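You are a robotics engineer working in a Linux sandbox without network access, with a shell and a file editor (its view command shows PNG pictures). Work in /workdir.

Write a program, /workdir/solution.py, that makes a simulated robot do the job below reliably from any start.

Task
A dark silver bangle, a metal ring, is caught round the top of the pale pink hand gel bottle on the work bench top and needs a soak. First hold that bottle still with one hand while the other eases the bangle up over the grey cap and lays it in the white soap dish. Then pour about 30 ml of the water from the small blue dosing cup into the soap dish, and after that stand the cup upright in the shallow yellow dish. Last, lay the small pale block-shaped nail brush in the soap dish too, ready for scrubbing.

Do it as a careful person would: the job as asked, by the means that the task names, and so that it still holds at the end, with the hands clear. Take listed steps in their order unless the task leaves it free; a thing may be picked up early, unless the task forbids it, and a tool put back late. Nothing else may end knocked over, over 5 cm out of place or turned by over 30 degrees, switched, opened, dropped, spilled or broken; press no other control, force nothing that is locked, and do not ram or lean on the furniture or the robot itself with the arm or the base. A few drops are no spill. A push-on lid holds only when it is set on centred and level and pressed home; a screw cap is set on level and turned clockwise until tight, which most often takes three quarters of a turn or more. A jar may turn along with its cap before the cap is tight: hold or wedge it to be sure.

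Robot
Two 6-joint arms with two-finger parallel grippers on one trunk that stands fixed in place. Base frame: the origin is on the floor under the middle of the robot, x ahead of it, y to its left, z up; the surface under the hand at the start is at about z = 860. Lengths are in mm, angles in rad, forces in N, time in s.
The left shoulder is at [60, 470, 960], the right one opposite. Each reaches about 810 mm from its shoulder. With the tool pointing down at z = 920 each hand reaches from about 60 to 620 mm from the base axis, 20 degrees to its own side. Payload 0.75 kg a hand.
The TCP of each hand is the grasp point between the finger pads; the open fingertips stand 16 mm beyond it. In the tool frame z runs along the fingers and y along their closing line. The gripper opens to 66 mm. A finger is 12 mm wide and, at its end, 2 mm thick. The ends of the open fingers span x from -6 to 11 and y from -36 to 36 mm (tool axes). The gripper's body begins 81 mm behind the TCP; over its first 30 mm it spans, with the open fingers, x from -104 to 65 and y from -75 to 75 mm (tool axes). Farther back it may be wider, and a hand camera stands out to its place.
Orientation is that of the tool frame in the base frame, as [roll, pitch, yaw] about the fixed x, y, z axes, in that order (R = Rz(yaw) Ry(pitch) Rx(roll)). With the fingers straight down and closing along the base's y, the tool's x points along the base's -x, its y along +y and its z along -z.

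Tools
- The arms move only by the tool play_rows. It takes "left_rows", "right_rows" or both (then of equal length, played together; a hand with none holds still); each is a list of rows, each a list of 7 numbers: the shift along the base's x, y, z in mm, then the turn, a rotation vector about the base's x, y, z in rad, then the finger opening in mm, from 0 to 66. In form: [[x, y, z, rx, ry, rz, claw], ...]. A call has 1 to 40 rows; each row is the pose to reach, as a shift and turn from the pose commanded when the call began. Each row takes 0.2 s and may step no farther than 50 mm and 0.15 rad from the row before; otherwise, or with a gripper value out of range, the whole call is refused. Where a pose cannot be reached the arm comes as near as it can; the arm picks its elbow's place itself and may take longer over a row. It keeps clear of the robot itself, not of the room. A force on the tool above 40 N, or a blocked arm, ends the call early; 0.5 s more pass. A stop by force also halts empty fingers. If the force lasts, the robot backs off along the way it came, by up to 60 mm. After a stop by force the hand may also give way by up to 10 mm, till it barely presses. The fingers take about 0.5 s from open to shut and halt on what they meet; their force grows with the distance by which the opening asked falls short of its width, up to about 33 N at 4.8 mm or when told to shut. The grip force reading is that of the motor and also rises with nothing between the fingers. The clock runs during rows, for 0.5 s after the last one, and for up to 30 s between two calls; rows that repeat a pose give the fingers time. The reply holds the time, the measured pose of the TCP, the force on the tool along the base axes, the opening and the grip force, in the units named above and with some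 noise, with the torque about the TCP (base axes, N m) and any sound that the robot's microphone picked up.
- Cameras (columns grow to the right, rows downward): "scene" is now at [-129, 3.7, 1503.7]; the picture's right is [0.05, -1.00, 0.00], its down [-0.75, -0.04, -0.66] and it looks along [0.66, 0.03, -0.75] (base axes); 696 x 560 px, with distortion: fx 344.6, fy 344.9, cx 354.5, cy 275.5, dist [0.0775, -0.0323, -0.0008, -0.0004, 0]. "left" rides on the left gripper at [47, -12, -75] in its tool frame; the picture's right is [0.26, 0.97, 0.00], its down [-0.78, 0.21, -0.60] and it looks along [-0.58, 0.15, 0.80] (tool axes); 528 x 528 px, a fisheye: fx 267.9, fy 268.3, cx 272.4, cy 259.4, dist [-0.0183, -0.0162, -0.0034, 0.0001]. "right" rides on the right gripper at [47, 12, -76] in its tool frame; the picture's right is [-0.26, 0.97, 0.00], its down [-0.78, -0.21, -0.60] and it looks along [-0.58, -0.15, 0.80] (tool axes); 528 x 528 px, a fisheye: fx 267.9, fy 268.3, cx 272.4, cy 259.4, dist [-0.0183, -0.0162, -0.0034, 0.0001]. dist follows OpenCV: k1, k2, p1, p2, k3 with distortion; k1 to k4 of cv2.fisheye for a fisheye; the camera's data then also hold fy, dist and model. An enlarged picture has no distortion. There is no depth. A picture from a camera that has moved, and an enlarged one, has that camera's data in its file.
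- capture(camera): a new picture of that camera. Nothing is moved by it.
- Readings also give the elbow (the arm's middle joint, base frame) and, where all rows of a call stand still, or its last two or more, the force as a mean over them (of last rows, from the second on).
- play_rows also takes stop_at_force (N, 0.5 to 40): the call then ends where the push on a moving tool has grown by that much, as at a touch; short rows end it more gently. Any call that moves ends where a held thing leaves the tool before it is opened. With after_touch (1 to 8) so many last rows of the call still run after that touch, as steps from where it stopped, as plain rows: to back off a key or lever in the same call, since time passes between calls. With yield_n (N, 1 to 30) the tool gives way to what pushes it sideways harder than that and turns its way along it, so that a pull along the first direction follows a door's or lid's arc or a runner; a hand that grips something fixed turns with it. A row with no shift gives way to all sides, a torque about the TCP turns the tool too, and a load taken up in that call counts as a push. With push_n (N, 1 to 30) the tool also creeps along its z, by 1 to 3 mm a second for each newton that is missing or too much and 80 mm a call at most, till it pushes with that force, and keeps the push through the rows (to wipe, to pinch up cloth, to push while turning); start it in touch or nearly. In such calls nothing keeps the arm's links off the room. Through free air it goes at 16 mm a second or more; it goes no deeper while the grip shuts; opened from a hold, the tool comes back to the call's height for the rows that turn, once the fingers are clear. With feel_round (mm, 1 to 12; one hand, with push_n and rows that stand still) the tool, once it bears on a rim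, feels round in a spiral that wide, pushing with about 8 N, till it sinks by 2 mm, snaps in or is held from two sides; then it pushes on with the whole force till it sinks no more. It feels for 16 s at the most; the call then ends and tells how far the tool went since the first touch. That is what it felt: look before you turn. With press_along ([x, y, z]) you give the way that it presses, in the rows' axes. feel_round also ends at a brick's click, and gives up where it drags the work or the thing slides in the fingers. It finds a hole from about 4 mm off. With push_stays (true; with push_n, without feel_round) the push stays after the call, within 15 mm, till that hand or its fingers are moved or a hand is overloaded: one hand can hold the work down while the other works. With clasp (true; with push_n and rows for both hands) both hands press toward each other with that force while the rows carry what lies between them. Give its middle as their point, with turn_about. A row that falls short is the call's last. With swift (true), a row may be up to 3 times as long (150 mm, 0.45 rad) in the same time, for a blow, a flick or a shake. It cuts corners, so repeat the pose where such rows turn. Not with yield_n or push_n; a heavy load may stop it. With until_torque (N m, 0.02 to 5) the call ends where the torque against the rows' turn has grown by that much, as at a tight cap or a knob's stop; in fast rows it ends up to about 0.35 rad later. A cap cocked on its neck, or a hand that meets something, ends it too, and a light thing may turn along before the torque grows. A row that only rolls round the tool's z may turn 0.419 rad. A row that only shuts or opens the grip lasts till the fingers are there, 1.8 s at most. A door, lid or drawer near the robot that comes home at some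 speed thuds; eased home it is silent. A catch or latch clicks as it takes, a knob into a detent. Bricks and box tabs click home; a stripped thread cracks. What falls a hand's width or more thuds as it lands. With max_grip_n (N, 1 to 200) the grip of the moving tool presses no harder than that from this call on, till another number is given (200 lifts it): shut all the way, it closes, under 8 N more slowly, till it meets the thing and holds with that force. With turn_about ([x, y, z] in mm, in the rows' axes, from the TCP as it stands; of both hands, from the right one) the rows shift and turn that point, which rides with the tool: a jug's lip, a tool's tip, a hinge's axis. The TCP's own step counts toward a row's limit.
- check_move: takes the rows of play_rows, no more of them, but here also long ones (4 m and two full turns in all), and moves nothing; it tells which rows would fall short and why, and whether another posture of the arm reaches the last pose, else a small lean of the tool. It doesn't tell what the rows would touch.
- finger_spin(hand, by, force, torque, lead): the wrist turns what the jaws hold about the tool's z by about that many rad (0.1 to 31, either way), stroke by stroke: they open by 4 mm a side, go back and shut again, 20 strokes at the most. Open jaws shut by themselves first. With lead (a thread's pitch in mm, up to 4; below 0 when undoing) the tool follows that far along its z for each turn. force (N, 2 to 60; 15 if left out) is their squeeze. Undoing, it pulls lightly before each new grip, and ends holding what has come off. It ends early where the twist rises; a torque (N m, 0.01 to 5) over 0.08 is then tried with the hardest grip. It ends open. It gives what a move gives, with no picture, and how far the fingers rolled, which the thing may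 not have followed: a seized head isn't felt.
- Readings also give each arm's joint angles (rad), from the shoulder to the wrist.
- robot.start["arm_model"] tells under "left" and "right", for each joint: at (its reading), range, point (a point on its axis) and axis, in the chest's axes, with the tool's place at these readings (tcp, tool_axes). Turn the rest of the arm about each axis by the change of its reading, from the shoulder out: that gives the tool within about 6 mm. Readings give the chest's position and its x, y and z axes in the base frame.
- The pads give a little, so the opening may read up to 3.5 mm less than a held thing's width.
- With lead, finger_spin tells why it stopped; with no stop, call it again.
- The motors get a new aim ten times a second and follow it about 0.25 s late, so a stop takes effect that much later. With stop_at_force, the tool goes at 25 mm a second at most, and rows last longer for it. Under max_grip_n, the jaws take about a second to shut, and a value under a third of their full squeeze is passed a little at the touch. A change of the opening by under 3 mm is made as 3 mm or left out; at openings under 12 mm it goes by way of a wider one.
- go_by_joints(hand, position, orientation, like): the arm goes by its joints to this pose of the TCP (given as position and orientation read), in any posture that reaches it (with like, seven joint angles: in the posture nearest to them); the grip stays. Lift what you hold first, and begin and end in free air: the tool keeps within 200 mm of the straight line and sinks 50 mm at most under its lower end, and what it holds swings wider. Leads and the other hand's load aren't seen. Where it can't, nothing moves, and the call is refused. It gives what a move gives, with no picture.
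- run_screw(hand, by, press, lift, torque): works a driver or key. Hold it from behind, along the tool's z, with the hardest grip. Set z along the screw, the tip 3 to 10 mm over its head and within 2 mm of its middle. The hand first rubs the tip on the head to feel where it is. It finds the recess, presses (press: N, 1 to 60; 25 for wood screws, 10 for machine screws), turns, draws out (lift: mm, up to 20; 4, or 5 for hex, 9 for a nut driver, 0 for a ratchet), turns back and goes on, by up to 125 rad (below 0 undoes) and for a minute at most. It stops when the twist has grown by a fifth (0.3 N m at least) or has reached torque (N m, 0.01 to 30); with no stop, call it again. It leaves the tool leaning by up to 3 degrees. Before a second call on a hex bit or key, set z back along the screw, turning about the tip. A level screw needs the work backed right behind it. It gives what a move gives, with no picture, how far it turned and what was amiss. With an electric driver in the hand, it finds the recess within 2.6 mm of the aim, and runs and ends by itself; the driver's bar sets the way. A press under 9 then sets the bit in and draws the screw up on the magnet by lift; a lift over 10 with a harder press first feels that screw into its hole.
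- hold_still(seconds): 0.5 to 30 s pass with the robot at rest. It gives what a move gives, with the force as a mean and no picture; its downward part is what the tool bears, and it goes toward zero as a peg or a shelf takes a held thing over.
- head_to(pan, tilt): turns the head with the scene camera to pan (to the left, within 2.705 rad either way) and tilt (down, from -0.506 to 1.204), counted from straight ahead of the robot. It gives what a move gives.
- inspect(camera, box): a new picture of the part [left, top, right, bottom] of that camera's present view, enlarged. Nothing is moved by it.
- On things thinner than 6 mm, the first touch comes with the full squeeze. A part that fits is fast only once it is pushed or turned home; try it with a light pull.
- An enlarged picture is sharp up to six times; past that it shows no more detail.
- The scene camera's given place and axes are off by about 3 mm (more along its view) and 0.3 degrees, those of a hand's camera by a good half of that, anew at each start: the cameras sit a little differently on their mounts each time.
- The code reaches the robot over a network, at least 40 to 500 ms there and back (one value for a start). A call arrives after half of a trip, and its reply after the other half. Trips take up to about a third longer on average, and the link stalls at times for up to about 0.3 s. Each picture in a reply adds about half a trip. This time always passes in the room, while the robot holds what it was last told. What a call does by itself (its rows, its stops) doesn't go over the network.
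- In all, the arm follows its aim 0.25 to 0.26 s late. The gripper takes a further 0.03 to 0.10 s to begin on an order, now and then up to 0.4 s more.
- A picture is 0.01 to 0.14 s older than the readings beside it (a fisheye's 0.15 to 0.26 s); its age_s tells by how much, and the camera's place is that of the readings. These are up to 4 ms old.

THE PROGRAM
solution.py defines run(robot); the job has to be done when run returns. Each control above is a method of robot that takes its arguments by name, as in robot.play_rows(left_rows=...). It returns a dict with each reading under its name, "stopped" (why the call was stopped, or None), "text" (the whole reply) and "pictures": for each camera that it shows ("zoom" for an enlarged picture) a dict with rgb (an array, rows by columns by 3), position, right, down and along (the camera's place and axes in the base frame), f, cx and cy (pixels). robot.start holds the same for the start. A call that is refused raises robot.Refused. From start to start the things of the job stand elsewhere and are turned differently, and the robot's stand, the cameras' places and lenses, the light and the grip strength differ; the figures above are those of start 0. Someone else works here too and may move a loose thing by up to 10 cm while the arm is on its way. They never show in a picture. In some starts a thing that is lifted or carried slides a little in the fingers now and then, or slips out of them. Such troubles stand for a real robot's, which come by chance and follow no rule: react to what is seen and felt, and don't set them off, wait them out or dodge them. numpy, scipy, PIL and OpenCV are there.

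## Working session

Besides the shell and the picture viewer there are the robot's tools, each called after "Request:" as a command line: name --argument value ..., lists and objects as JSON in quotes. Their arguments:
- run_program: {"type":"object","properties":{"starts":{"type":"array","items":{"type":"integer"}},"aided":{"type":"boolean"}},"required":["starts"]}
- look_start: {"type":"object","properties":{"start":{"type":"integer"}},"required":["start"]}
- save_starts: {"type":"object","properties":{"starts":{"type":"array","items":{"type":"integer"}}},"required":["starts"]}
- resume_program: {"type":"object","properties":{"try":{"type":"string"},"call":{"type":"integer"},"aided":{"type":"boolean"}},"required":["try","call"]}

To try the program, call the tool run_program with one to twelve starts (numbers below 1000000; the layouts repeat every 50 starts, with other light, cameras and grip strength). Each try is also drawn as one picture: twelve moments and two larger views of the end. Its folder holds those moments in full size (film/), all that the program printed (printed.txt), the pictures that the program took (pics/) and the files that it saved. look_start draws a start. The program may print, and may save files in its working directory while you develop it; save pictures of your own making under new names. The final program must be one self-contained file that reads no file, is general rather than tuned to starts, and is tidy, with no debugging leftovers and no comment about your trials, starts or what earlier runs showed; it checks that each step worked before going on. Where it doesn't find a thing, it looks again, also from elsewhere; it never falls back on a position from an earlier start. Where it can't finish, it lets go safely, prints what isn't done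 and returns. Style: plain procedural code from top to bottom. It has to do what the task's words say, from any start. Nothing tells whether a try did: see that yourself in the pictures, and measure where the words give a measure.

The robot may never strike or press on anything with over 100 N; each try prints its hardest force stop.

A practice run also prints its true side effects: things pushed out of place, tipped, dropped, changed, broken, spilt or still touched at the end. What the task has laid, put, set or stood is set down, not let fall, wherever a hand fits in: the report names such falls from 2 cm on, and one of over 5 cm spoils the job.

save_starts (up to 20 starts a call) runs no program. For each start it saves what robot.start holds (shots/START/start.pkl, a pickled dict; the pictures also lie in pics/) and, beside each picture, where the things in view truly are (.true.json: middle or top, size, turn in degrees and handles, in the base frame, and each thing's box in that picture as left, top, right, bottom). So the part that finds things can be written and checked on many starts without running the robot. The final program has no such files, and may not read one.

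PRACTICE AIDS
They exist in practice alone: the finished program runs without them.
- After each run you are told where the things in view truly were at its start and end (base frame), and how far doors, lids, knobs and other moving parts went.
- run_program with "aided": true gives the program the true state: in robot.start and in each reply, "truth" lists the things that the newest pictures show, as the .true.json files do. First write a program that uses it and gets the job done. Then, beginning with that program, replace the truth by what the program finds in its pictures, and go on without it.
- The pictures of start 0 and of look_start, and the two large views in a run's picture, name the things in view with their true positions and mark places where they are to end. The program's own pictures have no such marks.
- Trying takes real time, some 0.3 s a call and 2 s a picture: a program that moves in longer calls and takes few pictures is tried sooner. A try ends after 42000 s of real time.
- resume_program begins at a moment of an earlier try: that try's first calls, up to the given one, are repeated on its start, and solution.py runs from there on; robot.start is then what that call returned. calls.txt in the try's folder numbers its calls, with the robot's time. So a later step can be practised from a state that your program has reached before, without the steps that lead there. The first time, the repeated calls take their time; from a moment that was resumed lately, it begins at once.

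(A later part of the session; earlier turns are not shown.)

```bash
cd /workdir; cat src/e_look.py
```

```text
# ---------------------------------------------------------------- taking pictures

def scene_view(job):
    return view_of(job.robot.capture(camera="scene")["pictures"]["scene"])


def zoom_on(job, scene, point):
    """An enlarged picture of the scene round a point."""
    size = np.array([116, 94])
    corner = np.clip(project(scene, point)[0] - size / 2, 0, scene["hidden"].shape[::-1] - size)
    box = [int(value) for value in (*corner, *(corner + size))]
    return view_of(job.robot.inspect(camera="scene", box=box)["pictures"]["zoom"])


def hand_view(arm):
    """A picture from the hand, without the part that the hand itself covers."""
    view = view_of(arm.robot.capture(camera=arm.side)["pictures"][arm.side])
    arm.read = view["pose"] @ inverse(arm.mount)
    view["pose"] = tool_of(arm) @ arm.eye
    for side, back in itertools.product((-1, 1), range(0, 80, 20)):
        hide(view, carried(tool_of(arm), [*finger_corners(side, arm.width, back),
                                          *finger_corners(side, arm.width, back + 20)]))
    view["hidden"] = cv2.dilate(view["hidden"], np.ones((5, 5), np.uint8))
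    rows, columns = np.indices(view["hidden"].shape)
    view["hidden"][(np.hypot(rows - 264, columns - 264) > 258) | (rows > 440)] = 1
    return view


def fit(view, things, spread, search=0):
    """The motion that best lays things, given as (name, pose), on the view, and the share of
    their outlines that it matches. Guesses are tried up to search mm across the line of sight."""
    centre = centre_of(*things[0])
    sight = unit(centre - view["pose"][:3, 3]) if spread[2] else UP
    across = unit(np.cross(sight, view["pose"][:3, 1]))

    def merit(result):
        distance = np.linalg.norm(carried(result[0], centre) - centre)
        return result[1] - 0.08 * (distance / max(search, 18)) ** 2

    def tried_round(start, radii, reach):
        results = []
        for radius in radii:
            for x, y, _ in circle(radius, 0, max(radius * 2 // 3, 6) if radius else 1):
                guess = shifted(start, x * across + y * np.cross(sight, across))
                motion, match = align(view, [(name, guess @ pose) for name, pose in things],
                                      carried(guess, centre), spread, reach)
                results.append((motion @ guess, match))
        return sorted(results, key=merit, reverse=True)

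    rough = tried_round(np.eye(4), range(0, int(search) + 1, 9), 7)
    starts = []
    for motion, match in rough:
        apart = [np.linalg.norm(carried(motion, centre) - carried(s, centre)) for s in starts]
        if len(starts) < 3 and match >= 0.7 * rough[0][1] and min(apart, default=np.inf) > 4:
            starts.append(motion)
    fine = max((tried_round(start, (0, 4) if search else (0,), 3)[0] for start in starts), key=merit)
    return fine if merit(fine) > merit(rough[0]) - 0.02 else rough[0]


def standing(name):
    """How far a thing that stands on the bench may be from a guess."""
    return [7, 7, 0, 0, 0, 0.15 * (name in OBLONG)]


# ---------------------------------------------------------------- surveying the bench

def likely_places(view, name, area=BENCH_AREA):
    level = BENCH + RING_TUBE * (name == "bangle")
    return [pose for likeness, pose in candidates(view, name, area, level) if likeness > 0.2]


def placed(job, view, name, guess):
    """The match and the pose of a thing that stands near a guess, however it is turned."""
    level = BENCH + RING_TUBE * (name == "bangle")
    if name == "cup" and gap(guess, job.things.get("yellow dish", np.eye(4))) < 40:
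        level += YELLOW_FLOOR
    if name == "yellow dish" and "cup" in job.things:
        hide(view, carried(job.things["cup"], SHAPES["cup"]))
    best = (-1, None)
    for yaw in bearing(guess[:, 0]) + np.radians([0, 30, -30, 60, -60, 90]):
        pose = pose_of([*guess[:2, 3], level], turned(yaw * UP))
        motion, match = fit(view, [(name, pose)], standing(name), 27)
        if match > best[0]:
            best = (match, motion @ pose)
        if name not in OBLONG or match > SURE[name] + 0.08:
            break
    return best


def seen_from_head(job, scene, name):
    """The pose of a thing that stands on the bench, or None."""
    best = (SURE[name], None)
    for guess in ([job.things[name]] if name in job.things else []) + likely_places(scene, name):
        match, pose = placed(job, zoom_on(job, scene, centre_of(name, guess)), name, guess)
        if match > best[0]:
            best = (match, pose)
        if match > SURE[name] + 0.08:
            break
    return best[1]


def seen_from_above(job, name):
    """The same, from a free hand that looks down on one part of the bench after another."""
    for arm, side in ((job.left, 1), (job.right, -1)):
        if arm.load or arm is job.holder:
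            continue
        for x, y in np.array([[300, 280], [300, 70], [480, 70], [480, 280]]) * [1, side]:
            outward = bearing([x, y, 0] - SHOULDERS[arm.side])
            travel(arm, pose_of([x, y, TRAVEL_HEIGHT] - 60 * heading(outward),
                                tool_turn(outward, 0.35)))
            view = hand_view(arm)
            for guess in likely_places(view, name, (x - 130, x + 130, y - 130, y + 130)):
                _, pose = placed(job, view, name, guess)
                if fit(view, [(name, pose)], [10, 10, 10, 0.05, 0.05, 0])[1] > SURE[name] + 0.2:
                    park(job, arm)
                    return pose
        park(job, arm)
    return None


def unmoved(job, scene, name):
    if name not in job.things:
        return False
    pose = job.things[name]
    motion, match = fit(scene, [(name, pose)], standing(name))
    return match > 0.6 and gap(motion @ pose, pose) < 6


def seen_on_bottle(job, scene):
    """The bangle sits level on the bottle's shoulder or, once it has fallen back, askew."""
    seat = shifted(job.things["bottle"], RING_SEAT * UP)
    zoom, best = zoom_on(job, scene, seat[:3, 3]), (SURE["bangle"], None)
    for tilt in [np.zeros(3), *circle(0.24, 0, 8 * ("bangle" in job.lifted))]:
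        guess = turned_about(seat[:3, 3] - 22 * UP, tilt) @ seat
        motion, match = fit(zoom, [("bangle", guess)], [1, 1, 1, 0.1, 0.1, 0])
        if match > best[0]:
            best = (match, seat if tilt_of(motion @ guess) < 0.08 else motion @ guess)
    return best[1]


def seen_in_soap_dish(job, scene, name):
    """In the white dish the bangle shows by its darkness, and the brush by its wooden back."""
    dish = job.things["soap dish"]
    zoom = zoom_on(job, scene, centre_of("soap dish", dish))
    hide(zoom, carried(dish, oval(*np.subtract(SOAP_AXES, SOAP_WALL + 2), SOAP_HEIGHT)))
    sign = -np.log(zoom["smooth"][..., 1] + 6) if name == "bangle" else -2 * zoom["blueness"]
    sign = sign[zoom["hidden"] > 0]
    seen = np.mean(sign > np.median(sign) + 0.5) > 0.008
    return shifted(dish, IN_DISH[name] * UP) if seen else None


def find(job, scene, name):
    """Look for a thing wherever the job so far may have brought it."""
    pose = None
    if name == "bangle" and "bottle" in job.things and name not in job.laid:
        pose = seen_on_bottle(job, scene)
    if pose is None and name in job.lifted and name in IN_DISH:
        pose = seen_in_soap_dish(job, scene, name)
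    return seen_from_head(job, scene, name) if pose is None else pose


def survey(job, *needed):
    """Find the things anew, with the hands out of the way; search on for those needed."""
    for arm in (job.left, job.right):
        if arm is not job.holder:
            park(job, arm)
    scene = scene_view(job)
    for name in ("bottle", "soap dish", "bangle", "cup", "yellow dish", "brush"):
        if name in (job.left.load, job.right.load) or name == "bottle" and job.holder:
            continue
        if name not in needed and (name in job.laid or unmoved(job, scene, name)):
            continue
        pose = find(job, scene, name)
        if pose is None and name in needed:
            pose = seen_from_above(job, name)
            if pose is None:
                raise Setback(f"the {name} is not found")
        if pose is not None:
            job.things[name] = pose
    if not job.holder:
        job.clutter = clutter_in(job, scene)
    return scene


def clutter_in(job, scene):
    """Points that fill all the room which unknown things on the bench may take up."""
    for name, pose in job.things.items():
        hide(scene, carried(pose, SHAPES[name]))
    known = cv2.dilate(scene["hidden"], np.ones((9, 9), np.uint8))
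    grid = np.moveaxis(np.mgrid[100:780:6, -480:500:6, BENCH:BENCH + 1][..., 0], 0, -1)

    def seen_at(image, z):
        pixels = project(scene, grid.reshape(-1, 3) + z * UP)
        return sampled(image, pixels.reshape(len(grid), -1, 2))

    bare = seen_at(scene["bare"], 0)
    taken = np.uint8((bare < 0.4) & (np.cumsum(bare > 0.9, 0) > 5) & (seen_at(known, 0) == 0))
    taken = cv2.morphologyEx(taken, cv2.MORPH_OPEN, np.ones((2, 2), np.uint8)) > 0
    points = [np.zeros((1, 3))]
    for z in range(0, 160, 12):
        taken &= seen_at(scene["bare"], z) < 0.6
        points.append(grid[taken] + z * UP)
    return cKDTree(np.vstack(points))


def lies_in(job, name, dish, radius):
    place = centre_of(name, job.things[name]) - job.things[dish][:3, 3]
    return np.hypot(*place[:2]) < radius and place[2] < SOAP_HEIGHT


def on_bottle(job):
    return "bangle" in job.things and gap(
        job.things["bangle"], shifted(job.things["bottle"], RING_SEAT * UP)) < 30


# ---------------------------------------------------------------- steering a hand by sight

def check_load(arm, view):
    """Find out whether the load has slid in the fingers, and leave it out of the view."""
    own = {**view, "pose": arm.eye}
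    if arm.load == "cup":
        own["hidden"] = own["black"] = np.zeros_like(view["hidden"])
    _, unmoved = fit(own, [(arm.load, arm.hold)], [0.2, 0.2, 0.2, 0, 0, 0])
    best, held = max(unmoved + 0.08, SURE[arm.load]), arm.hold
    pivot, swings = centre_of(arm.load, held), [(0, 0, 9), (0, -0.15, 0), (0, 0.15, 0)]
    if arm.load == "bangle":
        pivot = TIP - 5 * UP
        swings = itertools.product((0, -0.15, 0.15, -0.3, 0.3), (0, -0.2, 0.2), (0,))
    for droop, pitch, search in swings:
        guess = turned_about(pivot, [droop, pitch, 0]) @ held
        motion, match = fit(own, [(arm.load, guess)], [4, 1.5, 4, 0.15, 0.25, 0.08], search)
        if match > best:
            best, arm.hold = match, motion @ guess
    points = carried(tool_of(arm) @ arm.hold, SHAPES[arm.load])
    if arm.load == "bangle":
        sections = points.reshape(8, -1, 3)
        for k in range(sections.shape[1]):
            hide(view, sections[:, [k - 1, k]].reshape(-1, 3))
    else:
        hide(view, points)


def look(job, arm, name):
    """Correct where the hand is taken to be by where its camera sees a thing."""
    view, things = hand_view(arm), [(name, job.things[name])]
    if arm.load:
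        check_load(arm, view)
    if name in ("bottle", "bangle") and on_bottle(job):
        things = [("front of bangle", job.things["bangle"]), ("bottle", job.things["bottle"])]
        things = things[::-1] if name == "bottle" else things
    centre = centre_of(*things[0])
    effect = influence(arm.side, arm.read)
    effect[:3] += np.cross(effect[3:].T, centre - tool_of(arm)[:3, 3]).T
    expected = effect @ arm.doubt @ effect.T
    limit = np.sqrt(3 * np.trace(expected[:3, :3])) + 14
    motion, match = fit(view, things, [10, 10, 10, 0.05, 0.05, 0.08 * (name in OBLONG)],
                        min(limit, 45))
    miss = np.r_[centre - carried(motion, centre), -turn_of(motion)]
    if match < SURE[name] or np.linalg.norm(miss[:3]) > limit:
        arm.doubt = arm.doubt + READING_DOUBT / 3
        raise Setback(f"the {arm.side} hand does not see the {name} where it was")
    sight = centre - view["pose"][:3, 3]
    noise = np.diag([0.4, 0.4, 0.4, 0.025, 0.025, 0.035 if name in OBLONG else 9]) ** 2
    noise[:3, :3] += np.outer(sight, sight) * 0.008 ** 2
    gain = arm.doubt @ effect.T @ np.linalg.inv(expected + noise)
    arm.error = arm.error + gain @ miss
    arm.doubt = arm.doubt - gain @ effect @ arm.doubt + 100 * DRIFT


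# ---------------------------------------------------------------- water

def cup_cells():
    """Points spread evenly through the inside of the cup, and the ml that each stands for."""
    low, high = np.array([[-24, -24, CUP_FLOOR], [24, 24, CUP_HEIGHT]])
    points = low + (high - low) * (np.arange(30000)[:, None] * [0.81917, 0.67104, 0.5497] % 1)
    inside = np.hypot(*points[:, :2].T) < cup_radius(points[:, 2]) - CUP_WALL
    return points[inside], np.prod(high - low) / 1000 / len(points)


CUP_CELLS, CELL_ML = cup_cells()


def water_under(cup, level):
    return CELL_ML * np.sum(carried(cup, CUP_CELLS)[:, 2] < level)


def lip_of(cup):
    rim = carried(cup, circle(CUP_RIM_RADIUS - CUP_WALL, CUP_HEIGHT, 120))
    return rim[rim[:, 2].argmin()]


def water_seen(view, cup):
    """The ml in the cup, from the line where its far wall turns from blue to grey."""
    eye = carried(inverse(cup), view["pose"][:3, 3])
    wall = np.array([z * UP + (cup_radius(z) - CUP_WALL) * heading(bearing(-eye) + angle)
                     for z in np.arange(CUP_FLOOR, CUP_HEIGHT - 1.5, 0.2)
                     for angle in np.linspace(-0.6, 0.6, 25)])
    at_rim = wall + (eye - wall) * (CUP_HEIGHT - wall[:, 2:]) / (eye[2] - wall[:, 2:])
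    wall = carried(cup, wall[np.hypot(*at_rim[:, :2].T) < CUP_RIM_RADIUS - CUP_WALL - 1.5])
    blueness = sampled(view["blueness"], project(view, wall)[None])[0]
    levels, steps = np.arange(wall[:, 2].min(), wall[:, 2].max(), 0.1), []
    for level in levels:
        above, below = (blueness[abs(wall[:, 2] - level - side) < 1.5] for side in (1.5, -1.5))
        steps.append(above.mean() - below.mean() if min(len(above), len(below)) > 60 else 0)
    return water_under(cup, levels[np.argmax(steps)]) if max(steps) > 0.1 else 0.0
```

```bash
cd /workdir; cat src/f_task.py
```

```text
# ---------------------------------------------------------------- taking and putting

def degrees(*values):
    return np.radians(np.arange(*values))


def approach(job, arm, name, near):
    """Bring the hand to a pose near a thing, looking at the thing on the way and there."""
    rise(job, arm)
    travel(arm, lookout(job, arm, name, near))
    look(job, arm, name)
    move(arm, near, 20 if arm.load == "cup" else 30, 2)
    look(job, arm, name)


def reach(job, arm, name, near, goal, tolerance):
    approach(job, arm, name, near)
    if gap(near, goal) > 60:
        near = between(near, goal, 0.38)
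        move(arm, near, 15, 2)
        look(job, arm, name)
    settle(arm, near, np.add(tolerance, (1, 1, 6)))
    move(arm, goal, 15)
    settle(arm, goal, tolerance)


def grip(arm, name, force, widths):
    set_claw(arm, 0, force)
    if not widths[0] < arm.width < widths[1]:
        raise Setback(f"the {arm.side} hand has not got hold of the {name}")


def take(job, arm, name, force, widths):
    grip(arm, name, force, widths)
    arm.load, arm.hold = name, inverse(tool_of(arm)) @ job.things.pop(name)
    job.lifted.add(name)


def release(job, arm, opening, back):
    if arm.load:
        job.things[arm.load], arm.load = tool_of(arm) @ arm.hold, None
        set_claw(arm, arm.width + 4.5)
    set_claw(arm, min(opening, OPEN))
    move(arm, backed(tool_of(arm), back), 20, 0)


def dish_height(points, margin):
    """The height of the soap dish under points in its frame, its wall thickened by a margin."""
    outward = np.hypot(points[..., 0] / 54, points[..., 1] / 41.5) + margin / 48
    return np.interp(outward, [0.74, 0.86, 1, 1.08 + margin / 24, 1.1 + margin / 24],
                     [SOAP_FLOOR, 17, SOAP_HEIGHT, SOAP_HEIGHT, 0])


def layings(job, side, start, name, hold, opening):
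    """Ways down into the soap dish and out again; they cost by what the load has left to drop."""
    dish, centre = job.things["soap dish"], centre_of(name, hold)
    load, fingers = load_points(name, hold) - centre, finger_points(opening) - centre
    floor = IN_DISH["bangle"] + RING_TUBE + 2 if name == "brush" else SOAP_FLOOR
    shifts = np.array([[x, y, 0] for x in range(-12, 13, 4) for y in (-4, 0, 4)], float)
    outward = bearing(dish[:3, 3] - SHOULDERS[side])
    options = []
    for azimuth, lean, roll in itertools.product(outward + degrees(-60, 61, 15), degrees(0, 50, 8),
                                                 degrees(-180, 180, 30)):
        turn = tool_turn(azimuth, lean, roll)
        if abs((turn @ hold[:3, :3])[2, 2]) < 0.55:
            continue
        under, beside = (shifts[:, None] + points @ turn.T @ dish[:3, :3]
                         for points in (load, fingers))
        heights = np.maximum((np.maximum(dish_height(under, 1), floor) - under[..., 2]).max(1),
                             (dish_height(beside, 4) + 1 - beside[..., 2]).max(1))
        best = np.argmin(heights + 0.15 * np.linalg.norm(shifts, axis=1))
        goal = pose_of(carried(dish, shifts[best] + heights[best] * UP) - turn @ centre, turn)
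        near = shifted(goal, (SOAP_HEIGHT + 10 - heights[best] - under[best, :, 2].min()) * UP)
        options.append((((heights[best] - floor) / 9) ** 2 + effort(start, near),
                        [near, between(near, goal, 0.5), goal, backed(goal, 25), backed(goal, 50)]))
    return options


def lay_in_soap_dish(job, arm):
    opening = arm.width + 9

    def plan():
        options = layings(job, arm.side, tool_of(arm), arm.load, arm.hold, opening)
        return cheapest(job, arm, options, opening, ("soap dish", "bangle"))

    rise(job, arm)
    approach(job, arm, "soap dish", plan()[0])
    near, _, goal, *_ = plan()
    if effort(tool_of(arm), near) > 0.2:
        move(arm, near, 20)
        look(job, arm, "soap dish")
    move(arm, goal, 12)
    settle(arm, goal, 3.5, 1)
    release(job, arm, opening, 50)


def handiest(job, name, grasps):
    """The hand and the grasp that best suit both taking a thing and laying it in the soap dish.
    Each kind of grasp is given as the opening, the thing's width and its options."""
    best = (2 * COST_LIMIT, None)
    for arm in (job.left, job.right):
        room, ranking, limit = room_for(job, arm, (name,)), [], min(best[0], COST_LIMIT)
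        for opening, width, options in grasps:
            cost, poses = best_of(job, arm.side, room, options, finger_points(opening), limit)
            if poses:
                ranking.append((cost, poses, opening, width))
                limit = min(limit, cost + 8)
        room = room_for(job, arm, ("soap dish", "bangle", name))
        for cost, poses, opening, width in sorted(ranking, key=lambda entry: entry[0])[:4]:
            if cost + 3 < best[0]:
                hold = inverse(poses[-1]) @ job.things[name]
                ends = np.vstack([finger_points(width + 9), load_points(name, hold)])
                options = layings(job, arm.side, poses[0], name, hold, width + 9)
                cost += best_of(job, arm.side, room, options, ends, best[0])[0]
                if cost < best[0]:
                    best = (cost, (arm, poses[0], poses[-1], opening, width))
    if best[1] is None:
        raise Setback(f"neither hand finds a free way to the {name}")
    return best[1]


# ---------------------------------------------------------------- the bangle

def hold_bottle(job):
    arm, options = job.right, []
    for azimuth, lean in itertools.product(degrees(10, 121, 10), degrees(56, 73, 4)):
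        grasp = pose_of(job.things["bottle"][:3, 3] + 55 * UP, tool_turn(azimuth, lean))
        options.append((((azimuth - 1.2) / 0.5) ** 2, way(backed(grasp, 75), grasp)))
    near, *_, grasp = cheapest(job, arm, options, OPEN, ("bottle", "bangle"))
    arm.claw = OPEN
    reach(job, arm, "bottle", near, grasp, (5, 2, 5))
    grip(arm, "bottle", 15, (50, 63))
    job.holder = arm


def let_go_of_bottle(job):
    if job.holder:
        arm, job.holder = job.holder, None
        release(job, arm, OPEN, 55)


def pinch_at(ring, azimuth, lean, roll):
    """The pose in which the fingertips enclose the bangle's near side."""
    frame = turned(np.cross(UP, ring[:3, 2]) * np.sign(ring[2, 2]))
    pose = pose_of(ring[:3, 3] - RING_RADIUS * frame @ heading(azimuth),
                   frame @ tool_turn(azimuth, lean, roll))
    return pose @ pose_of([0, 0, 5.3] - TIP)


def ease_off_bottle(job):
    arm, ring, options = job.left, job.things["bangle"], []
    outward = bearing(ring[:3, 3] - SHOULDERS[arm.side])
    for offset, lean, roll, steeper in itertools.product(degrees(-40, 41, 10), degrees(54, 79, 4),
                                                         (np.pi / 2, -np.pi / 2), (0, 0.08)):
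        pinch = pinch_at(ring, outward + offset, lean, roll)
        forward = heading(outward + offset)
        top = shifted(turned_about(ring[:3, 3], steeper * np.cross(forward, UP)) @ pinch,
                      56 * UP - 1.5 * forward)
        options.append((((lean - 0.94) / 0.15) ** 2 + offset ** 2 + (roll < 0) + 10 * steeper,
                        [backed(pinch, 35), pinch, top]))
    near, pinch, top = cheapest(job, arm, options, 24, ("bottle", "bangle"))
    arm.claw = 24
    approach(job, arm, "bangle", near)
    move(arm, backed(pinch, 8), 12)
    look(job, arm, "bangle")
    move(arm, pinch, 8)
    settle(arm, pinch, (3, 3, 1.5))
    take(job, arm, "bangle", 25, (4, 12))
    move(arm, top, 8)


def pick_up_bangle(job):
    """Take the bangle where it lies flat, with one finger inside it."""
    grasps = []
    for lean, roll in itertools.product(degrees(0, 21, 10), (np.pi / 2, -np.pi / 2)):
        pinches = [shifted(pinch_at(job.things["bangle"], azimuth, lean, roll), 2.5 * UP)
                   for azimuth in degrees(0, 360, 20)]
        grasps.append((26, 2 * RING_TUBE, [(0, way(shifted(p, 35 * UP), p)) for p in pinches]))
    arm, near, pinch, arm.claw, _ = handiest(job, "bangle", grasps)
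    reach(job, arm, "bangle", near, pinch, (4, 3, 1.5))
    take(job, arm, "bangle", 25, (4, 12))


def carrier(job):
    return job.left if job.left.load else job.right if job.right.load else None


def soak_bangle(job):
    survey(job, "bottle", "soap dish", "bangle")
    if not carrier(job) and not lies_in(job, "bangle", "soap dish", 30):
        if on_bottle(job):
            if not job.holder:
                hold_bottle(job)
            ease_off_bottle(job)
        else:
            let_go_of_bottle(job)
            survey(job, "bangle")
            pick_up_bangle(job)
    if carrier(job):
        lay_in_soap_dish(job, carrier(job))
    let_go_of_bottle(job)
    survey(job, "soap dish", "bangle")
    if not lies_in(job, "bangle", "soap dish", 30):
        raise Setback("the bangle does not lie in the soap dish")
    job.laid.add("bangle")


# ---------------------------------------------------------------- the cup

def take_cup(job):
    """The farther off the soap dish is, the flatter the hand lies."""
    arm, cup, options = job.left, job.things["cup"], []
    outward = bearing(cup[:3, 3] - SHOULDERS[arm.side])
    far = np.linalg.norm(job.things["soap dish"][:3, 3] - SHOULDERS[arm.side])
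    wish = np.interp(far, [600, 700], [0.9, 1.0])
    for offset, lean in itertools.product(degrees(-70, 71, 10), degrees(45, 58, 3)):
        grasp = pose_of(cup[:3, 3] + 38 * UP, tool_turn(outward + offset, lean))
        options.append((offset ** 2 + ((lean - wish) / 0.1) ** 2, way(backed(grasp, 75), grasp)))
    near, *_, grasp = cheapest(job, arm, options, OPEN, ("cup",))
    arm.claw = OPEN
    reach(job, arm, "cup", near, grasp, (4, 3, 4))
    take(job, arm, "cup", 12, (40, 55))
    move(arm, shifted(tool_of(arm), 30 * UP), 10)
    check_load(arm, hand_view(arm))


def rolled(pose, angle):
    return pose @ pose_of(np.zeros(3), turned(angle * UP))


def roll_that_leaves(arm, tool, sense, water):
    """How far the tool must roll for the cup to keep so many ml."""
    rolls = sense * np.linspace(2.6, 0, 53)
    cups = [rolled(tool, roll) @ arm.hold for roll in rolls]
    kept = np.maximum.accumulate([water_under(cup, lip_of(cup)[2]) for cup in cups])
    return np.interp(water, kept, rolls)


def pouring(job, arm, keep):
    """The poses from the full cup over the soap dish to the one that keeps so many ml.
    The cup is best dipped forward a little, so that the water leaves it far from the finger."""
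    dish, ends, options = job.things["soap dish"], end_points(arm, arm.width), []
    outward = bearing(dish[:3, 3] - SHOULDERS[arm.side])
    for sense, dip in itertools.product((-1, 1), degrees(-4, 9, 4) * (job.water < 65)):
        start = pose_of(np.zeros(3), turned([0, dip, 0]) @ cup_turn(arm, 0))
        first, last = (roll_that_leaves(arm, start, sense, ml) for ml in (job.water, keep))
        tools = [rolled(start, roll) for roll in np.linspace(0, last, 6)]
        cup = rolled(start, (first + last) / 2) @ arm.hold
        landing = (lip_of(cup) + 8 * cup[:3, 2]) * [1, 1, 0]
        height = SOAP_HEIGHT + 12 - min(carried(tool, ends)[:, 2].min() for tool in tools)
        for offset in degrees(-70, 71, 10):
            turn = turned((outward + offset) * UP)
            frame = pose_of(dish[:3, 3] + height * UP - turn @ landing, turn)
            cost = offset ** 2 + ((0.14 - dip) / 0.12) ** 2 + effort(tool_of(arm), frame @ start)
            options.append((cost, [frame @ tool for tool in tools]))
    return cheapest(job, arm, options, arm.width, ("soap dish",))


def pour(job, arm, amount):
    """Water runs over the rim ever more slowly, so the cup is tipped for a few ml more."""
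    keep = max(job.water - amount - min(2.6 + 0.17 * amount, 5.0), 0.3)
    approach(job, arm, "soap dish", pouring(job, arm, keep)[0])
    start, onward, *_ = pouring(job, arm, keep)
    settle(arm, start, 4)
    tool = tool_of(arm)
    sense = np.sign(turn_of(inverse(start) @ onward)[2])
    first, last = (roll_that_leaves(arm, tool, sense, ml) for ml in (job.water + 6, keep))
    job.measured = False
    try:
        move(arm, rolled(tool, first), 30, 0)
        move(arm, rolled(tool, last), 12, 10)
    finally:
        move(arm, tool, 35, 0)


def measure_held_water(job, arm):
    """Show the cup to the scene camera, tipped a little toward it."""
    rise(job, arm)
    tip = turned(np.clip((62 - job.water) / 50, 0, 0.35) * np.array([-0.3, -1, 0]))
    options = [(rising / 100, way(tool_of(arm), pose_of([290, 150, TRAVEL_HEIGHT + rising],
                                                        tip @ cup_turn(arm, -1.5)), 8))
               for rising in (0, 40, 80, 120)]
    travel(arm, cheapest(job, arm, options, arm.width)[-1])
    cup = tool_of(arm) @ arm.hold
    zoom = zoom_on(job, scene_view(job), centre_of("cup", cup))
    motion, match = fit(zoom, [("cup", cup)], [10, 10, 6, 0.06, 0.06, 0.06], 27)
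    if match < SURE["cup"]:
        raise Setback("the cup is not seen in the hand")
    job.water, job.measured = water_seen(zoom, motion @ cup), True


def measure_standing_water(job, scene):
    cup = job.things["cup"]
    zoom = zoom_on(job, scene, centre_of("cup", cup))
    water = water_seen(zoom, fit(zoom, [("cup", cup)], standing("cup"))[0] @ cup)
    if water < DOSE / 2:
        raise Setback("too little water is seen in the cup")
    job.filled = job.water = water


def pour_water(job):
    arm = job.left
    if not arm.load:
        scene = survey(job, "cup", "soap dish")
        if job.filled is None:
            measure_standing_water(job, scene)
        take_cup(job)
    for pours_left in (3, 2, 1, 0):
        if not job.measured:
            measure_held_water(job, arm)
        missing = DOSE - (job.filled - job.water)
        if missing < 3 or job.water < 3:
            return
        if pours_left:
            pour(job, arm, missing)
    raise Setback("too little water has come out of the cup")


def standings(job, arm):
    """Ways to stand the held cup in the middle of the yellow dish and to draw the hand back."""
    dish, options = job.things["yellow dish"], []
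    outward = bearing(dish[:3, 3] - SHOULDERS[arm.side])
    for offset in degrees(-80, 81, 10):
        turn = cup_turn(arm, outward + offset)
        goal = pose_of(dish[:3, 3] + (YELLOW_FLOOR + 0.5) * UP - turn @ arm.hold[:3, 3], turn)
        near = shifted(goal, 35 * UP)
        options.append((offset ** 2 + effort(tool_of(arm), near), [near, goal, backed(goal, 55)]))
    return cheapest(job, arm, options, OPEN, ("yellow dish",))


def stand_cup(job):
    arm = job.left
    if not arm.load:
        survey(job, "cup", "yellow dish")
        if lies_in(job, "cup", "yellow dish", 22):
            return
        take_cup(job)
    approach(job, arm, "yellow dish", standings(job, arm)[0])
    near, goal, _ = standings(job, arm)
    if effort(tool_of(arm), near) > 0.2:
        move(arm, near, 20)
        look(job, arm, "yellow dish")
    move(arm, goal, 10)
    settle(arm, goal, 3.5, 1)
    release(job, arm, arm.width + 16, 55)
    survey(job, "cup", "yellow dish")
    if not lies_in(job, "cup", "yellow dish", 22):
        raise Setback("the cup does not stand in the yellow dish")


# ---------------------------------------------------------------- the brush

def take_brush(job):
    """Take the brush by its long sides or, where those are hemmed in, by its ends."""
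    brush, grasps = job.things["brush"], []
    for quarter, lean in itertools.product((0, 2, 1, 3), degrees(-48, 49, 12)):
        width, options = BRUSH_SIZE[1 - quarter % 2], []
        for skew, sideways in itertools.product(degrees(-24, 25, 8), degrees(-15, 16, 5)):
            azimuth = bearing(brush[:, 0]) + quarter * np.pi / 2 + skew
            turn = turned(sideways * heading(azimuth)) @ tool_turn(azimuth, lean)
            grasp = pose_of(brush[:3, 3] - turn @ TIP, turn)
            grasp[2, 3] += BENCH + 2 - carried(grasp, finger_points(width + 8))[:, 2].min()
            cost = 2 * (quarter % 2) + (sideways * width / 2.9) ** 2 + (skew * width / 3.6) ** 2
            options += [(cost + (lean / 0.5) ** 2, [backed(grasp, 35), grasp]),
                        (cost + (lean / 0.5) ** 2 + 0.5, [shifted(grasp, 35 * UP), grasp])]
        grasps.append((min(width + 18, OPEN), width, options))
    arm, near, grasp, arm.claw, width = handiest(job, "brush", grasps)
    reach(job, arm, "brush", near, grasp, (5, 3, 1.5))
    take(job, arm, "brush", 15, (width - 8, width + 6))
    move(arm, near, 15)
    check_load(arm, hand_view(arm))


def lay_brush(job):
    survey(job, "soap dish", "brush")
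    if not carrier(job) and not lies_in(job, "brush", "soap dish", 35):
        take_brush(job)
    if carrier(job):
        lay_in_soap_dish(job, carrier(job))
        survey(job, "soap dish", "brush")
    if not lies_in(job, "brush", "soap dish", 35):
        raise Setback("the brush does not lie in the soap dish")


# ---------------------------------------------------------------- the job

STEPS = [("laying the bangle in the soap dish", soak_bangle),
         ("pouring the water", pour_water),
         ("standing the cup in the yellow dish", stand_cup),
         ("laying the brush in the soap dish", lay_brush)]


def step_back(job):
    """Draw empty hands out from among the things, and look at the bench again."""
    for arm in (job.left, job.right):
        if not arm.load and arm is not job.holder and tool_of(arm)[2, 3] < BENCH + 150:
            release(job, arm, max(arm.claw, arm.width + 12), 45)
    survey(job)


def managed(job, step):
    for job.attempt in range(5):
        try:
            if job.attempt:
                step_back(job)
            step(job)
            return True
        except (Setback, job.robot.Refused) as trouble:
            print(f"Setback: {trouble}")
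    return False


def give_up(job):
    """Set a load down on a free part of the bench, and take the hands away."""
    arm = carrier(job)
    if arm:
        rise(job, arm)
        check_load(arm, hand_view(arm))
        options = []
        for x, y in itertools.product(range(260, 500, 40), range(-300, 301, 40)):
            outward = bearing([x, y, 0] - SHOULDERS[arm.side])
            turn = turned((outward - bearing(tool_of(arm)[:3, 2])) * UP) @ tool_of(arm)[:3, :3]
            goal = pose_of([x, y, BENCH + 2 - (load_points(arm.load, arm.hold) @ turn.T)[:, 2].min()], turn)
            options.append((gap(goal, tool_of(arm)) / 200,
                            way(pose_of([x, y, TRAVEL_HEIGHT], turn), goal)))
        above, *_, goal = cheapest(job, arm, options, OPEN)
        travel(arm, above)
        move(arm, goal, 12)
        release(job, arm, arm.width + 16, 55)
    let_go_of_bottle(job)
    for arm in (job.left, job.right):
        park(job, arm)


def run(robot):
    job = SimpleNamespace(robot=robot, left=new_arm(robot, "left"), right=new_arm(robot, "right"),
                          things={}, clutter=cKDTree(np.zeros((1, 3))), holder=None, lifted=set(),
                          laid=set(), filled=None, water=None, measured=True, attempt=0)
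    robot.head_to(pan=0.05, tilt=0.85)
    for number, (_, step) in enumerate(STEPS):
        if not managed(job, step):
            managed(job, give_up)
            print("Not done:", "; ".join(what for what, _ in STEPS[number:]))
            return
    print(f"Done, with {job.filled - job.water:.0f} ml poured.")
```

```bash
cd /workdir; ls /tmp/src_012 2>&1; cat dev/build.sh dev/z_rec.py dev/inject.py dev/z_inject.py dev/ed.py dev/lib.py; ls runs/013_start209 runs/013_start210 runs/012_start152; du -sh runs shots; nproc; free -g
```

```text
a_geom.py
b_see.py
c_arm.py
d_plan.py
e_look.py
f_task.py
#!/bin/bash
cd /workdir; cat src/[a-y]_*.py > solution.py; [ "$1" = rec ] && cat dev/z_rec.py >> solution.py; python -m py_compile solution.py && wc -l solution.py; rm -rf __pycache__


# ======================= development recorder (not part of the final program)
import sys, pickle, time, traceback
REC = SimpleNamespace(lines=[], fits=[], t=0.0, calls=0, truth=[], job=None, quiet=None)
np.set_printoptions(suppress=True, linewidth=200, precision=1)
def _phase():
    f = sys._getframe(); n = []
    while f and f.f_code.co_name != 'managed': n.append(f.f_code.co_name); f = f.f_back
    return '/'.join(x for x in n[::-1] if not x.startswith(('_', '<')) and x not in ('approach', 'reach', 'play', 'move'))
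def _note(*a): REC.lines.append('%5.1f #%d ' % (REC.t, REC.calls) + ' '.join(map(str, a)))
def _wrap():
    g = globals(); o = {k: g[k] for k in ('fit', 'look', 'move', 'set_claw', 'water_seen', 'check_load', 'cheapest', 'handiest', 'run', 'survey', 'seen_in_soap_dish')}
    def _keep(view, things, spread, search, m, s, tail=''):
        pic = {k: v for k, v in view.items() if k in ('position', 'right', 'down', 'along', 'f', 'fy', 'cx', 'cy', 'dist', 'model', 'pose')}
        REC.fits.append(dict(pic=pic, rgb=view['rgb'], read=getattr(REC, 'read', None), hidden=view['hidden'].copy(), things=list(things), spread=spread, search=search, motion=m, match=s, phase=_phase() + tail, t=REC.t))
    def _fit(view, things, spread, search=0):
        m, s = o['fit'](view, things, spread, search); c = centre_of(*things[0])
        if REC.quiet is not None: REC.quiet.append(s); return m, s
        _note('FIT', len(REC.fits), _phase(), things[0][0], 'match %.2f' % s, 'd', carried(m, c) - c, 'rot', np.degrees(turn_of(m)), 'search %d' % search)
        _keep(view, things, spread, search, m, s)
        return m, s
    def _look(job, arm, name):
        REC.read = arm.read
        o['look'](job, arm, name); e = influence(arm.side, arm.read) @ arm.error; _note('   err', arm.side[0], e[:3], np.degrees(e[3:]), 'joints', np.degrees(arm.error[:6]), 'cart', arm.error[6:9])
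    def _move(arm, goal, speed=30.0, rest=1):
        o['move'](arm, goal, speed, rest); t = tool_of(arm)
        _note('move', _phase(), arm.side[0], 'to', goal[:3, 3] - BENCH * UP, 'miss(tool)', carried(inverse(goal), t[:3, 3]), '%.1fdeg' % np.degrees(np.linalg.norm(step_between(goal, t)[3:])), 'w %.1f' % arm.width, 'F', REC.force)
    def _set_claw(arm, opening, force=None):
        o['set_claw'](arm, opening, force); _note('CLAW', _phase(), arm.side[0], '%.1f' % opening, force, '-> %.1f' % arm.width, 'grip', REC.grip)
    def _water_seen(view, cup):
        w = o['water_seen'](view, cup); _note('WATER %.1f' % w, 'tilt %.1f' % np.degrees(tilt_of(cup))); return w
    def _cheapest(job, arm, options, width, touched=(), limit=COST_LIMIT):
        c, poses = best_of(job, arm.side, room_for(job, arm, touched), options, end_points(arm, width)); p = poses[-1]
        _note('plan', _phase(), arm.side[0], 'cost %.1f az %.0f lean %.0f reach %.0f' % (c, np.degrees(bearing(p[:, 2])), np.degrees(np.arccos(-p[2, 2])), max(np.linalg.norm(wrist_of(arm.side, q)) for q in poses)))
        if c > limit: raise Setback("no free way")
        return poses
    def _handiest(job, name, grasps):
        r = o['handiest'](job, name, grasps); p = r[2]
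        _note('plan', _phase(), r[0].side[0], 'width %.0f az %.0f lean %.0f' % (r[4], np.degrees(bearing(p[:, 2])), np.degrees(np.arccos(-p[2, 2])))); return r
    def _check_load(arm, view):
        h = arm.hold; REC.quiet = []; hid = view['hidden'].copy()
        try: o['check_load'](arm, view)
        finally: q, REC.quiet = REC.quiet, None
        c = centre_of(arm.load, arm.hold)
        _note('HOLD', len(REC.fits), _phase(), arm.load, 'matches', '%.2f>%.2f' % (q[0], max(q[1:])), 'kept' if h is arm.hold else 'd %s rot %s' % (c - centre_of(arm.load, h), np.degrees(turn_of(arm.hold @ inverse(h)))), 'w %.1f' % arm.width)
        _keep({**view, 'pose': arm.eye, 'hidden': hid}, [(arm.load, h)], None, 0, arm.hold @ inverse(h), max(q), '/check_load')
    def _survey(job, *needed):
        REC.job = job; s = o['survey'](job, *needed)
        _note('THINGS', {n: (p[:3, 3] - BENCH * UP).round().astype(int).tolist() for n, p in job.things.items()})
        if not job.holder: REC.clutter = job.clutter.data.astype(np.int16)
        return s
    def _seen_in_soap_dish(job, scene, name):
        p = o['seen_in_soap_dish'](job, scene, name); _note('INDISH', name, p is not None); return p
    class _Robot:
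        def __init__(self, robot): self.robot, self.start, self.Refused = robot, robot.start, robot.Refused
        def __getattr__(self, name):
            def _call(**k):
                r = getattr(self.robot, name)(**k); REC.calls += 1; REC.t = r.get('time', REC.t)
                for h in ('left', 'right'):
                    if h + '_rows' in k: REC.force, REC.grip = np.array(r[h + '_contact_force']), r[h + '_grip_force']
                if r.get('stopped'): _note('STOPPED', r['stopped'])
                for line in r.get('text', '').splitlines():
                    if any(w in line.lower() for w in ('sound', 'heard', 'thud', 'click', 'short')): _note('TEXT', line[:200])
                if r.get('truth'): REC.truth.append((REC.t, REC.calls, r['truth']))
                return r
            return _call
    def _print(*a): _note('PRINT', *a); __import__('builtins').print('%.0f' % REC.t, *a)
    def _run(robot):
        try: o['run'](_Robot(robot))
        except Exception: _print(traceback.format_exc())
        finally:
            open('log.txt', 'w').write('\n'.join(REC.lines) + '\n')
            for f in REC.fits: f['rgb'] = cv2.imencode('.png', f['rgb'], [cv2.IMWRITE_PNG_COMPRESSION, 1])[1]; f['hidden'] = cv2.imencode('.png', f['hidden'])[1]
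            pickle.dump(dict(fits=REC.fits, truth=REC.truth, clutter=getattr(REC, 'clutter', None)), open('rec.pkl', 'wb'))
    g.update(fit=_fit, look=_look, move=_move, set_claw=_set_claw, water_seen=_water_seen, cheapest=_cheapest, handiest=_handiest, check_load=_check_load, run=_run, survey=_survey, print=_print, seen_in_soap_dish=_seen_in_soap_dish)
_wrap()
# usage: inject.py "{layout: kind}"  -> solution.py with recorder and fault harness
import sys,os,pickle
plan=eval(sys.argv[1]); L=pickle.load(open('/workdir/dev/layouts.pkl','rb'))
os.system('/workdir/dev/build.sh rec')
open('/workdir/solution.py','a').write(open('/workdir/dev/z_inject.py').read().replace('__PLAN__',repr(plan)).replace('__DISHES__',repr({i:[float(v) for v in L[i][0]['soap dish'][:2,3]] for i in plan})))


# ======================= development fault harness (not part of the final program)
_DISHES = __DISHES__
_PLAN = __PLAN__
def _inject():
    g = globals(); o = {k: g[k] for k in ('move', 'run', 'seen_from_head', 'look')}; S = SimpleNamespace(kind=None, done=False)
    def _drop(arm):
        S.done = True; _note('INJECT drop', arm.load, 'at', tool_of(arm)[:3, 3] - BENCH * UP)
        for w in (arm.width + 18, arm.width + 18, 0): arm.robot.play_rows(**{arm.side + '_rows': [[0, 0, 0, 0, 0, 0, float(min(w, 66))]]})
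        play(arm, [np.zeros(6)])
    def _move(arm, goal, speed=30.0, rest=1):
        if S.kind[0] == 'drop' and not S.done and arm.load == S.kind[1] and _phase().endswith(S.kind[2]):
            o['move'](arm, between(tool_of(arm), goal, S.kind[3]), speed, 0); _drop(arm)
        o['move'](arm, goal, speed, rest)
    def _seen_from_head(job, scene, name):
        if S.kind[0] == 'blind' and name in S.kind[1] and name not in job.lifted: return None
        return o['seen_from_head'](job, scene, name)
    def _look(job, arm, name):
        if S.kind[0] == 'stuck' and arm.load == S.kind[1]: raise Setback('injected')
        o['look'](job, arm, name)
    def _run(robot):
        c = [t['centre'] for t in robot.start['truth'] if t['name'] == 'soap dish' and 'centre' in t][0]
        S.kind = _PLAN[min(_PLAN, key=lambda i: np.hypot(*np.subtract(_DISHES[i], c[:2])))]; print('INJECT', S.kind); o['run'](robot)
    g.update(move=_move, run=_run, seen_from_head=_seen_from_head, look=_look)
_inject()
def sub(path, old, new, count=1):
    s=open(path).read(); assert s.count(old)>=1, (path, old); open(path,'w').write(s.replace(old,new,count))
def span(path, start, end, new):
    s=open(path).read(); a=s.index(start); b=s.index(end,a) if end else len(s); open(path,'w').write(s[:a]+new+s[b:])
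A,B,C,D,L,T=['/workdir/src/'+n+'.py' for n in('a_geom','b_see','c_arm','d_plan','e_look','f_task')]
import glob, pickle, json, sys, time
for f in sorted(glob.glob('/workdir/src/[a-y]_*.py')): exec(compile(open(f).read(),f,'exec'),globals())
np.set_printoptions(suppress=True,linewidth=200,precision=2)
NAMES={'bottle':'hand gel bottle','cup':'dosing cup','soap dish':'soap dish','yellow dish':'coin dish','brush':'nail brush','bangle':'silver bangle'}
def truth_poses(things):
    T={t['name']:t for t in things if 'centre' in t}; o={}
    for n,m in NAMES.items():
        if m in T:
            c=T[m]['centre']; o[n]=pose_of([c[0],c[1],c[2]+0.5 if n=='bangle' else T[m]['foot_top_z'][0]],turned(np.radians(T[m]['yaw'])*UP))
    return o
def shot(i):
    s=pickle.load(open(f'/workdir/shots/{i}/start.pkl','rb'))
    th=[t for c in('scene','left','right') for t in json.load(open(f'/workdir/shots/{i}/pics/000_{c}.true.json'))['things']]
    return s,truth_poses(th),th
def overlay(view,things,scale=1,crop=None):
    im=view['rgb'][:,:,::-1].copy(); im[view['hidden']>0]=im[view['hidden']>0]//2+np.uint8([0,40,0])
    im=cv2.resize(im,None,fx=scale,fy=scale,interpolation=cv2.INTER_CUBIC)
    for n,pose in things:
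        for P,T,c in outline(n,carried(inverse(pose),view['pose'][:3,3])):
            for u,v in (project(view,carried(pose,P)) if len(P) else []):
                if abs(u)<5000 and abs(v)<5000: cv2.circle(im,(int(((u+.5)*scale-.5)*16),int(((v+.5)*scale-.5)*16)),18,(0,0,255) if c else (0,200,0),-1,cv2.LINE_AA,4)
    return im
def tile(ims,cols,W,out='/workdir/view/a.png'):
    ims=[cv2.resize(i,(W,int(i.shape[0]*W/i.shape[1])),interpolation=cv2.INTER_AREA) for i in ims]; H=max(i.shape[0] for i in ims)
    ims=[np.pad(i,((0,H-i.shape[0]),(0,0),(0,0))) for i in ims]
    while len(ims)%cols: ims.append(0*ims[0])
    cv2.imwrite(out,np.vstack([np.hstack(ims[r:r+cols]) for r in range(0,len(ims),cols)]))
def pz(r): return list(r['pictures'].values())[0]
COL=[(200,0,0),(0,0,220),(0,150,0),(150,0,150),(0,150,200),(90,90,90)]
def plot(series,title='',W=800,H=190,xs=None,dots=True):
    im=np.full((H,W,3),255,np.uint8); a=np.concatenate([np.ravel(s) for s in series]); lo,hi=np.nanmin(a),np.nanmax(a); hi+=1e-9
    X=[np.arange(len(s)) for s in series] if xs is None else xs; x0,x1=min(np.min(x) for x in X),max(np.max(x) for x in X)+1e-9
    st=10**np.floor(np.log10((hi-lo)/2)); st*=1 if (hi-lo)/st<7 else 2 if (hi-lo)/st<14 else 5
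    Y=lambda v:H-12-(v-lo)/(hi-lo)*(H-24)
    for g in np.arange(np.ceil(lo/st),hi/st)*st:
        cv2.line(im,(40,int(Y(g))),(W,int(Y(g))),(220,220,220)); cv2.putText(im,'%g'%round(g,4),(0,int(Y(g))+4),0,.35,(0,0,0))
    for k,(s,x) in enumerate(zip(series,X)):
        P=np.stack([40+(np.array(x)-x0)/(x1-x0)*(W-45),Y(np.array(s))],1); P=P[np.isfinite(P).all(1)].astype(np.int32)
        cv2.polylines(im,[P],False,COL[k%6],1,cv2.LINE_AA)
        if dots:
            for p in P: cv2.circle(im,tuple(map(int,p)),2,COL[k%6],-1)
    cv2.putText(im,title+'  x %g..%g'%(round(x0,2),round(x1,2)),(45,12),0,.45,(0,0,0)); return im
def read_pose(r,h): return pose_of(r[h+'_position'],Rotation.from_euler('xyz',r[h+'_orientation']).as_matrix())
runs/012_start152:
calls.txt
film.png
log.txt
printed.txt
rec.pkl
solution.py

runs/013_start209:
calls.txt
film.png
log.txt
printed.txt
solution.py

runs/013_start210:
calls.txt
film.png
log.txt
printed.txt
solution.py
954M	runs
202M	shots
2
               total        used        free      shared  buff/cache   available
Mem:               3           0           2           0           0           3
Swap:              0           0           0
```

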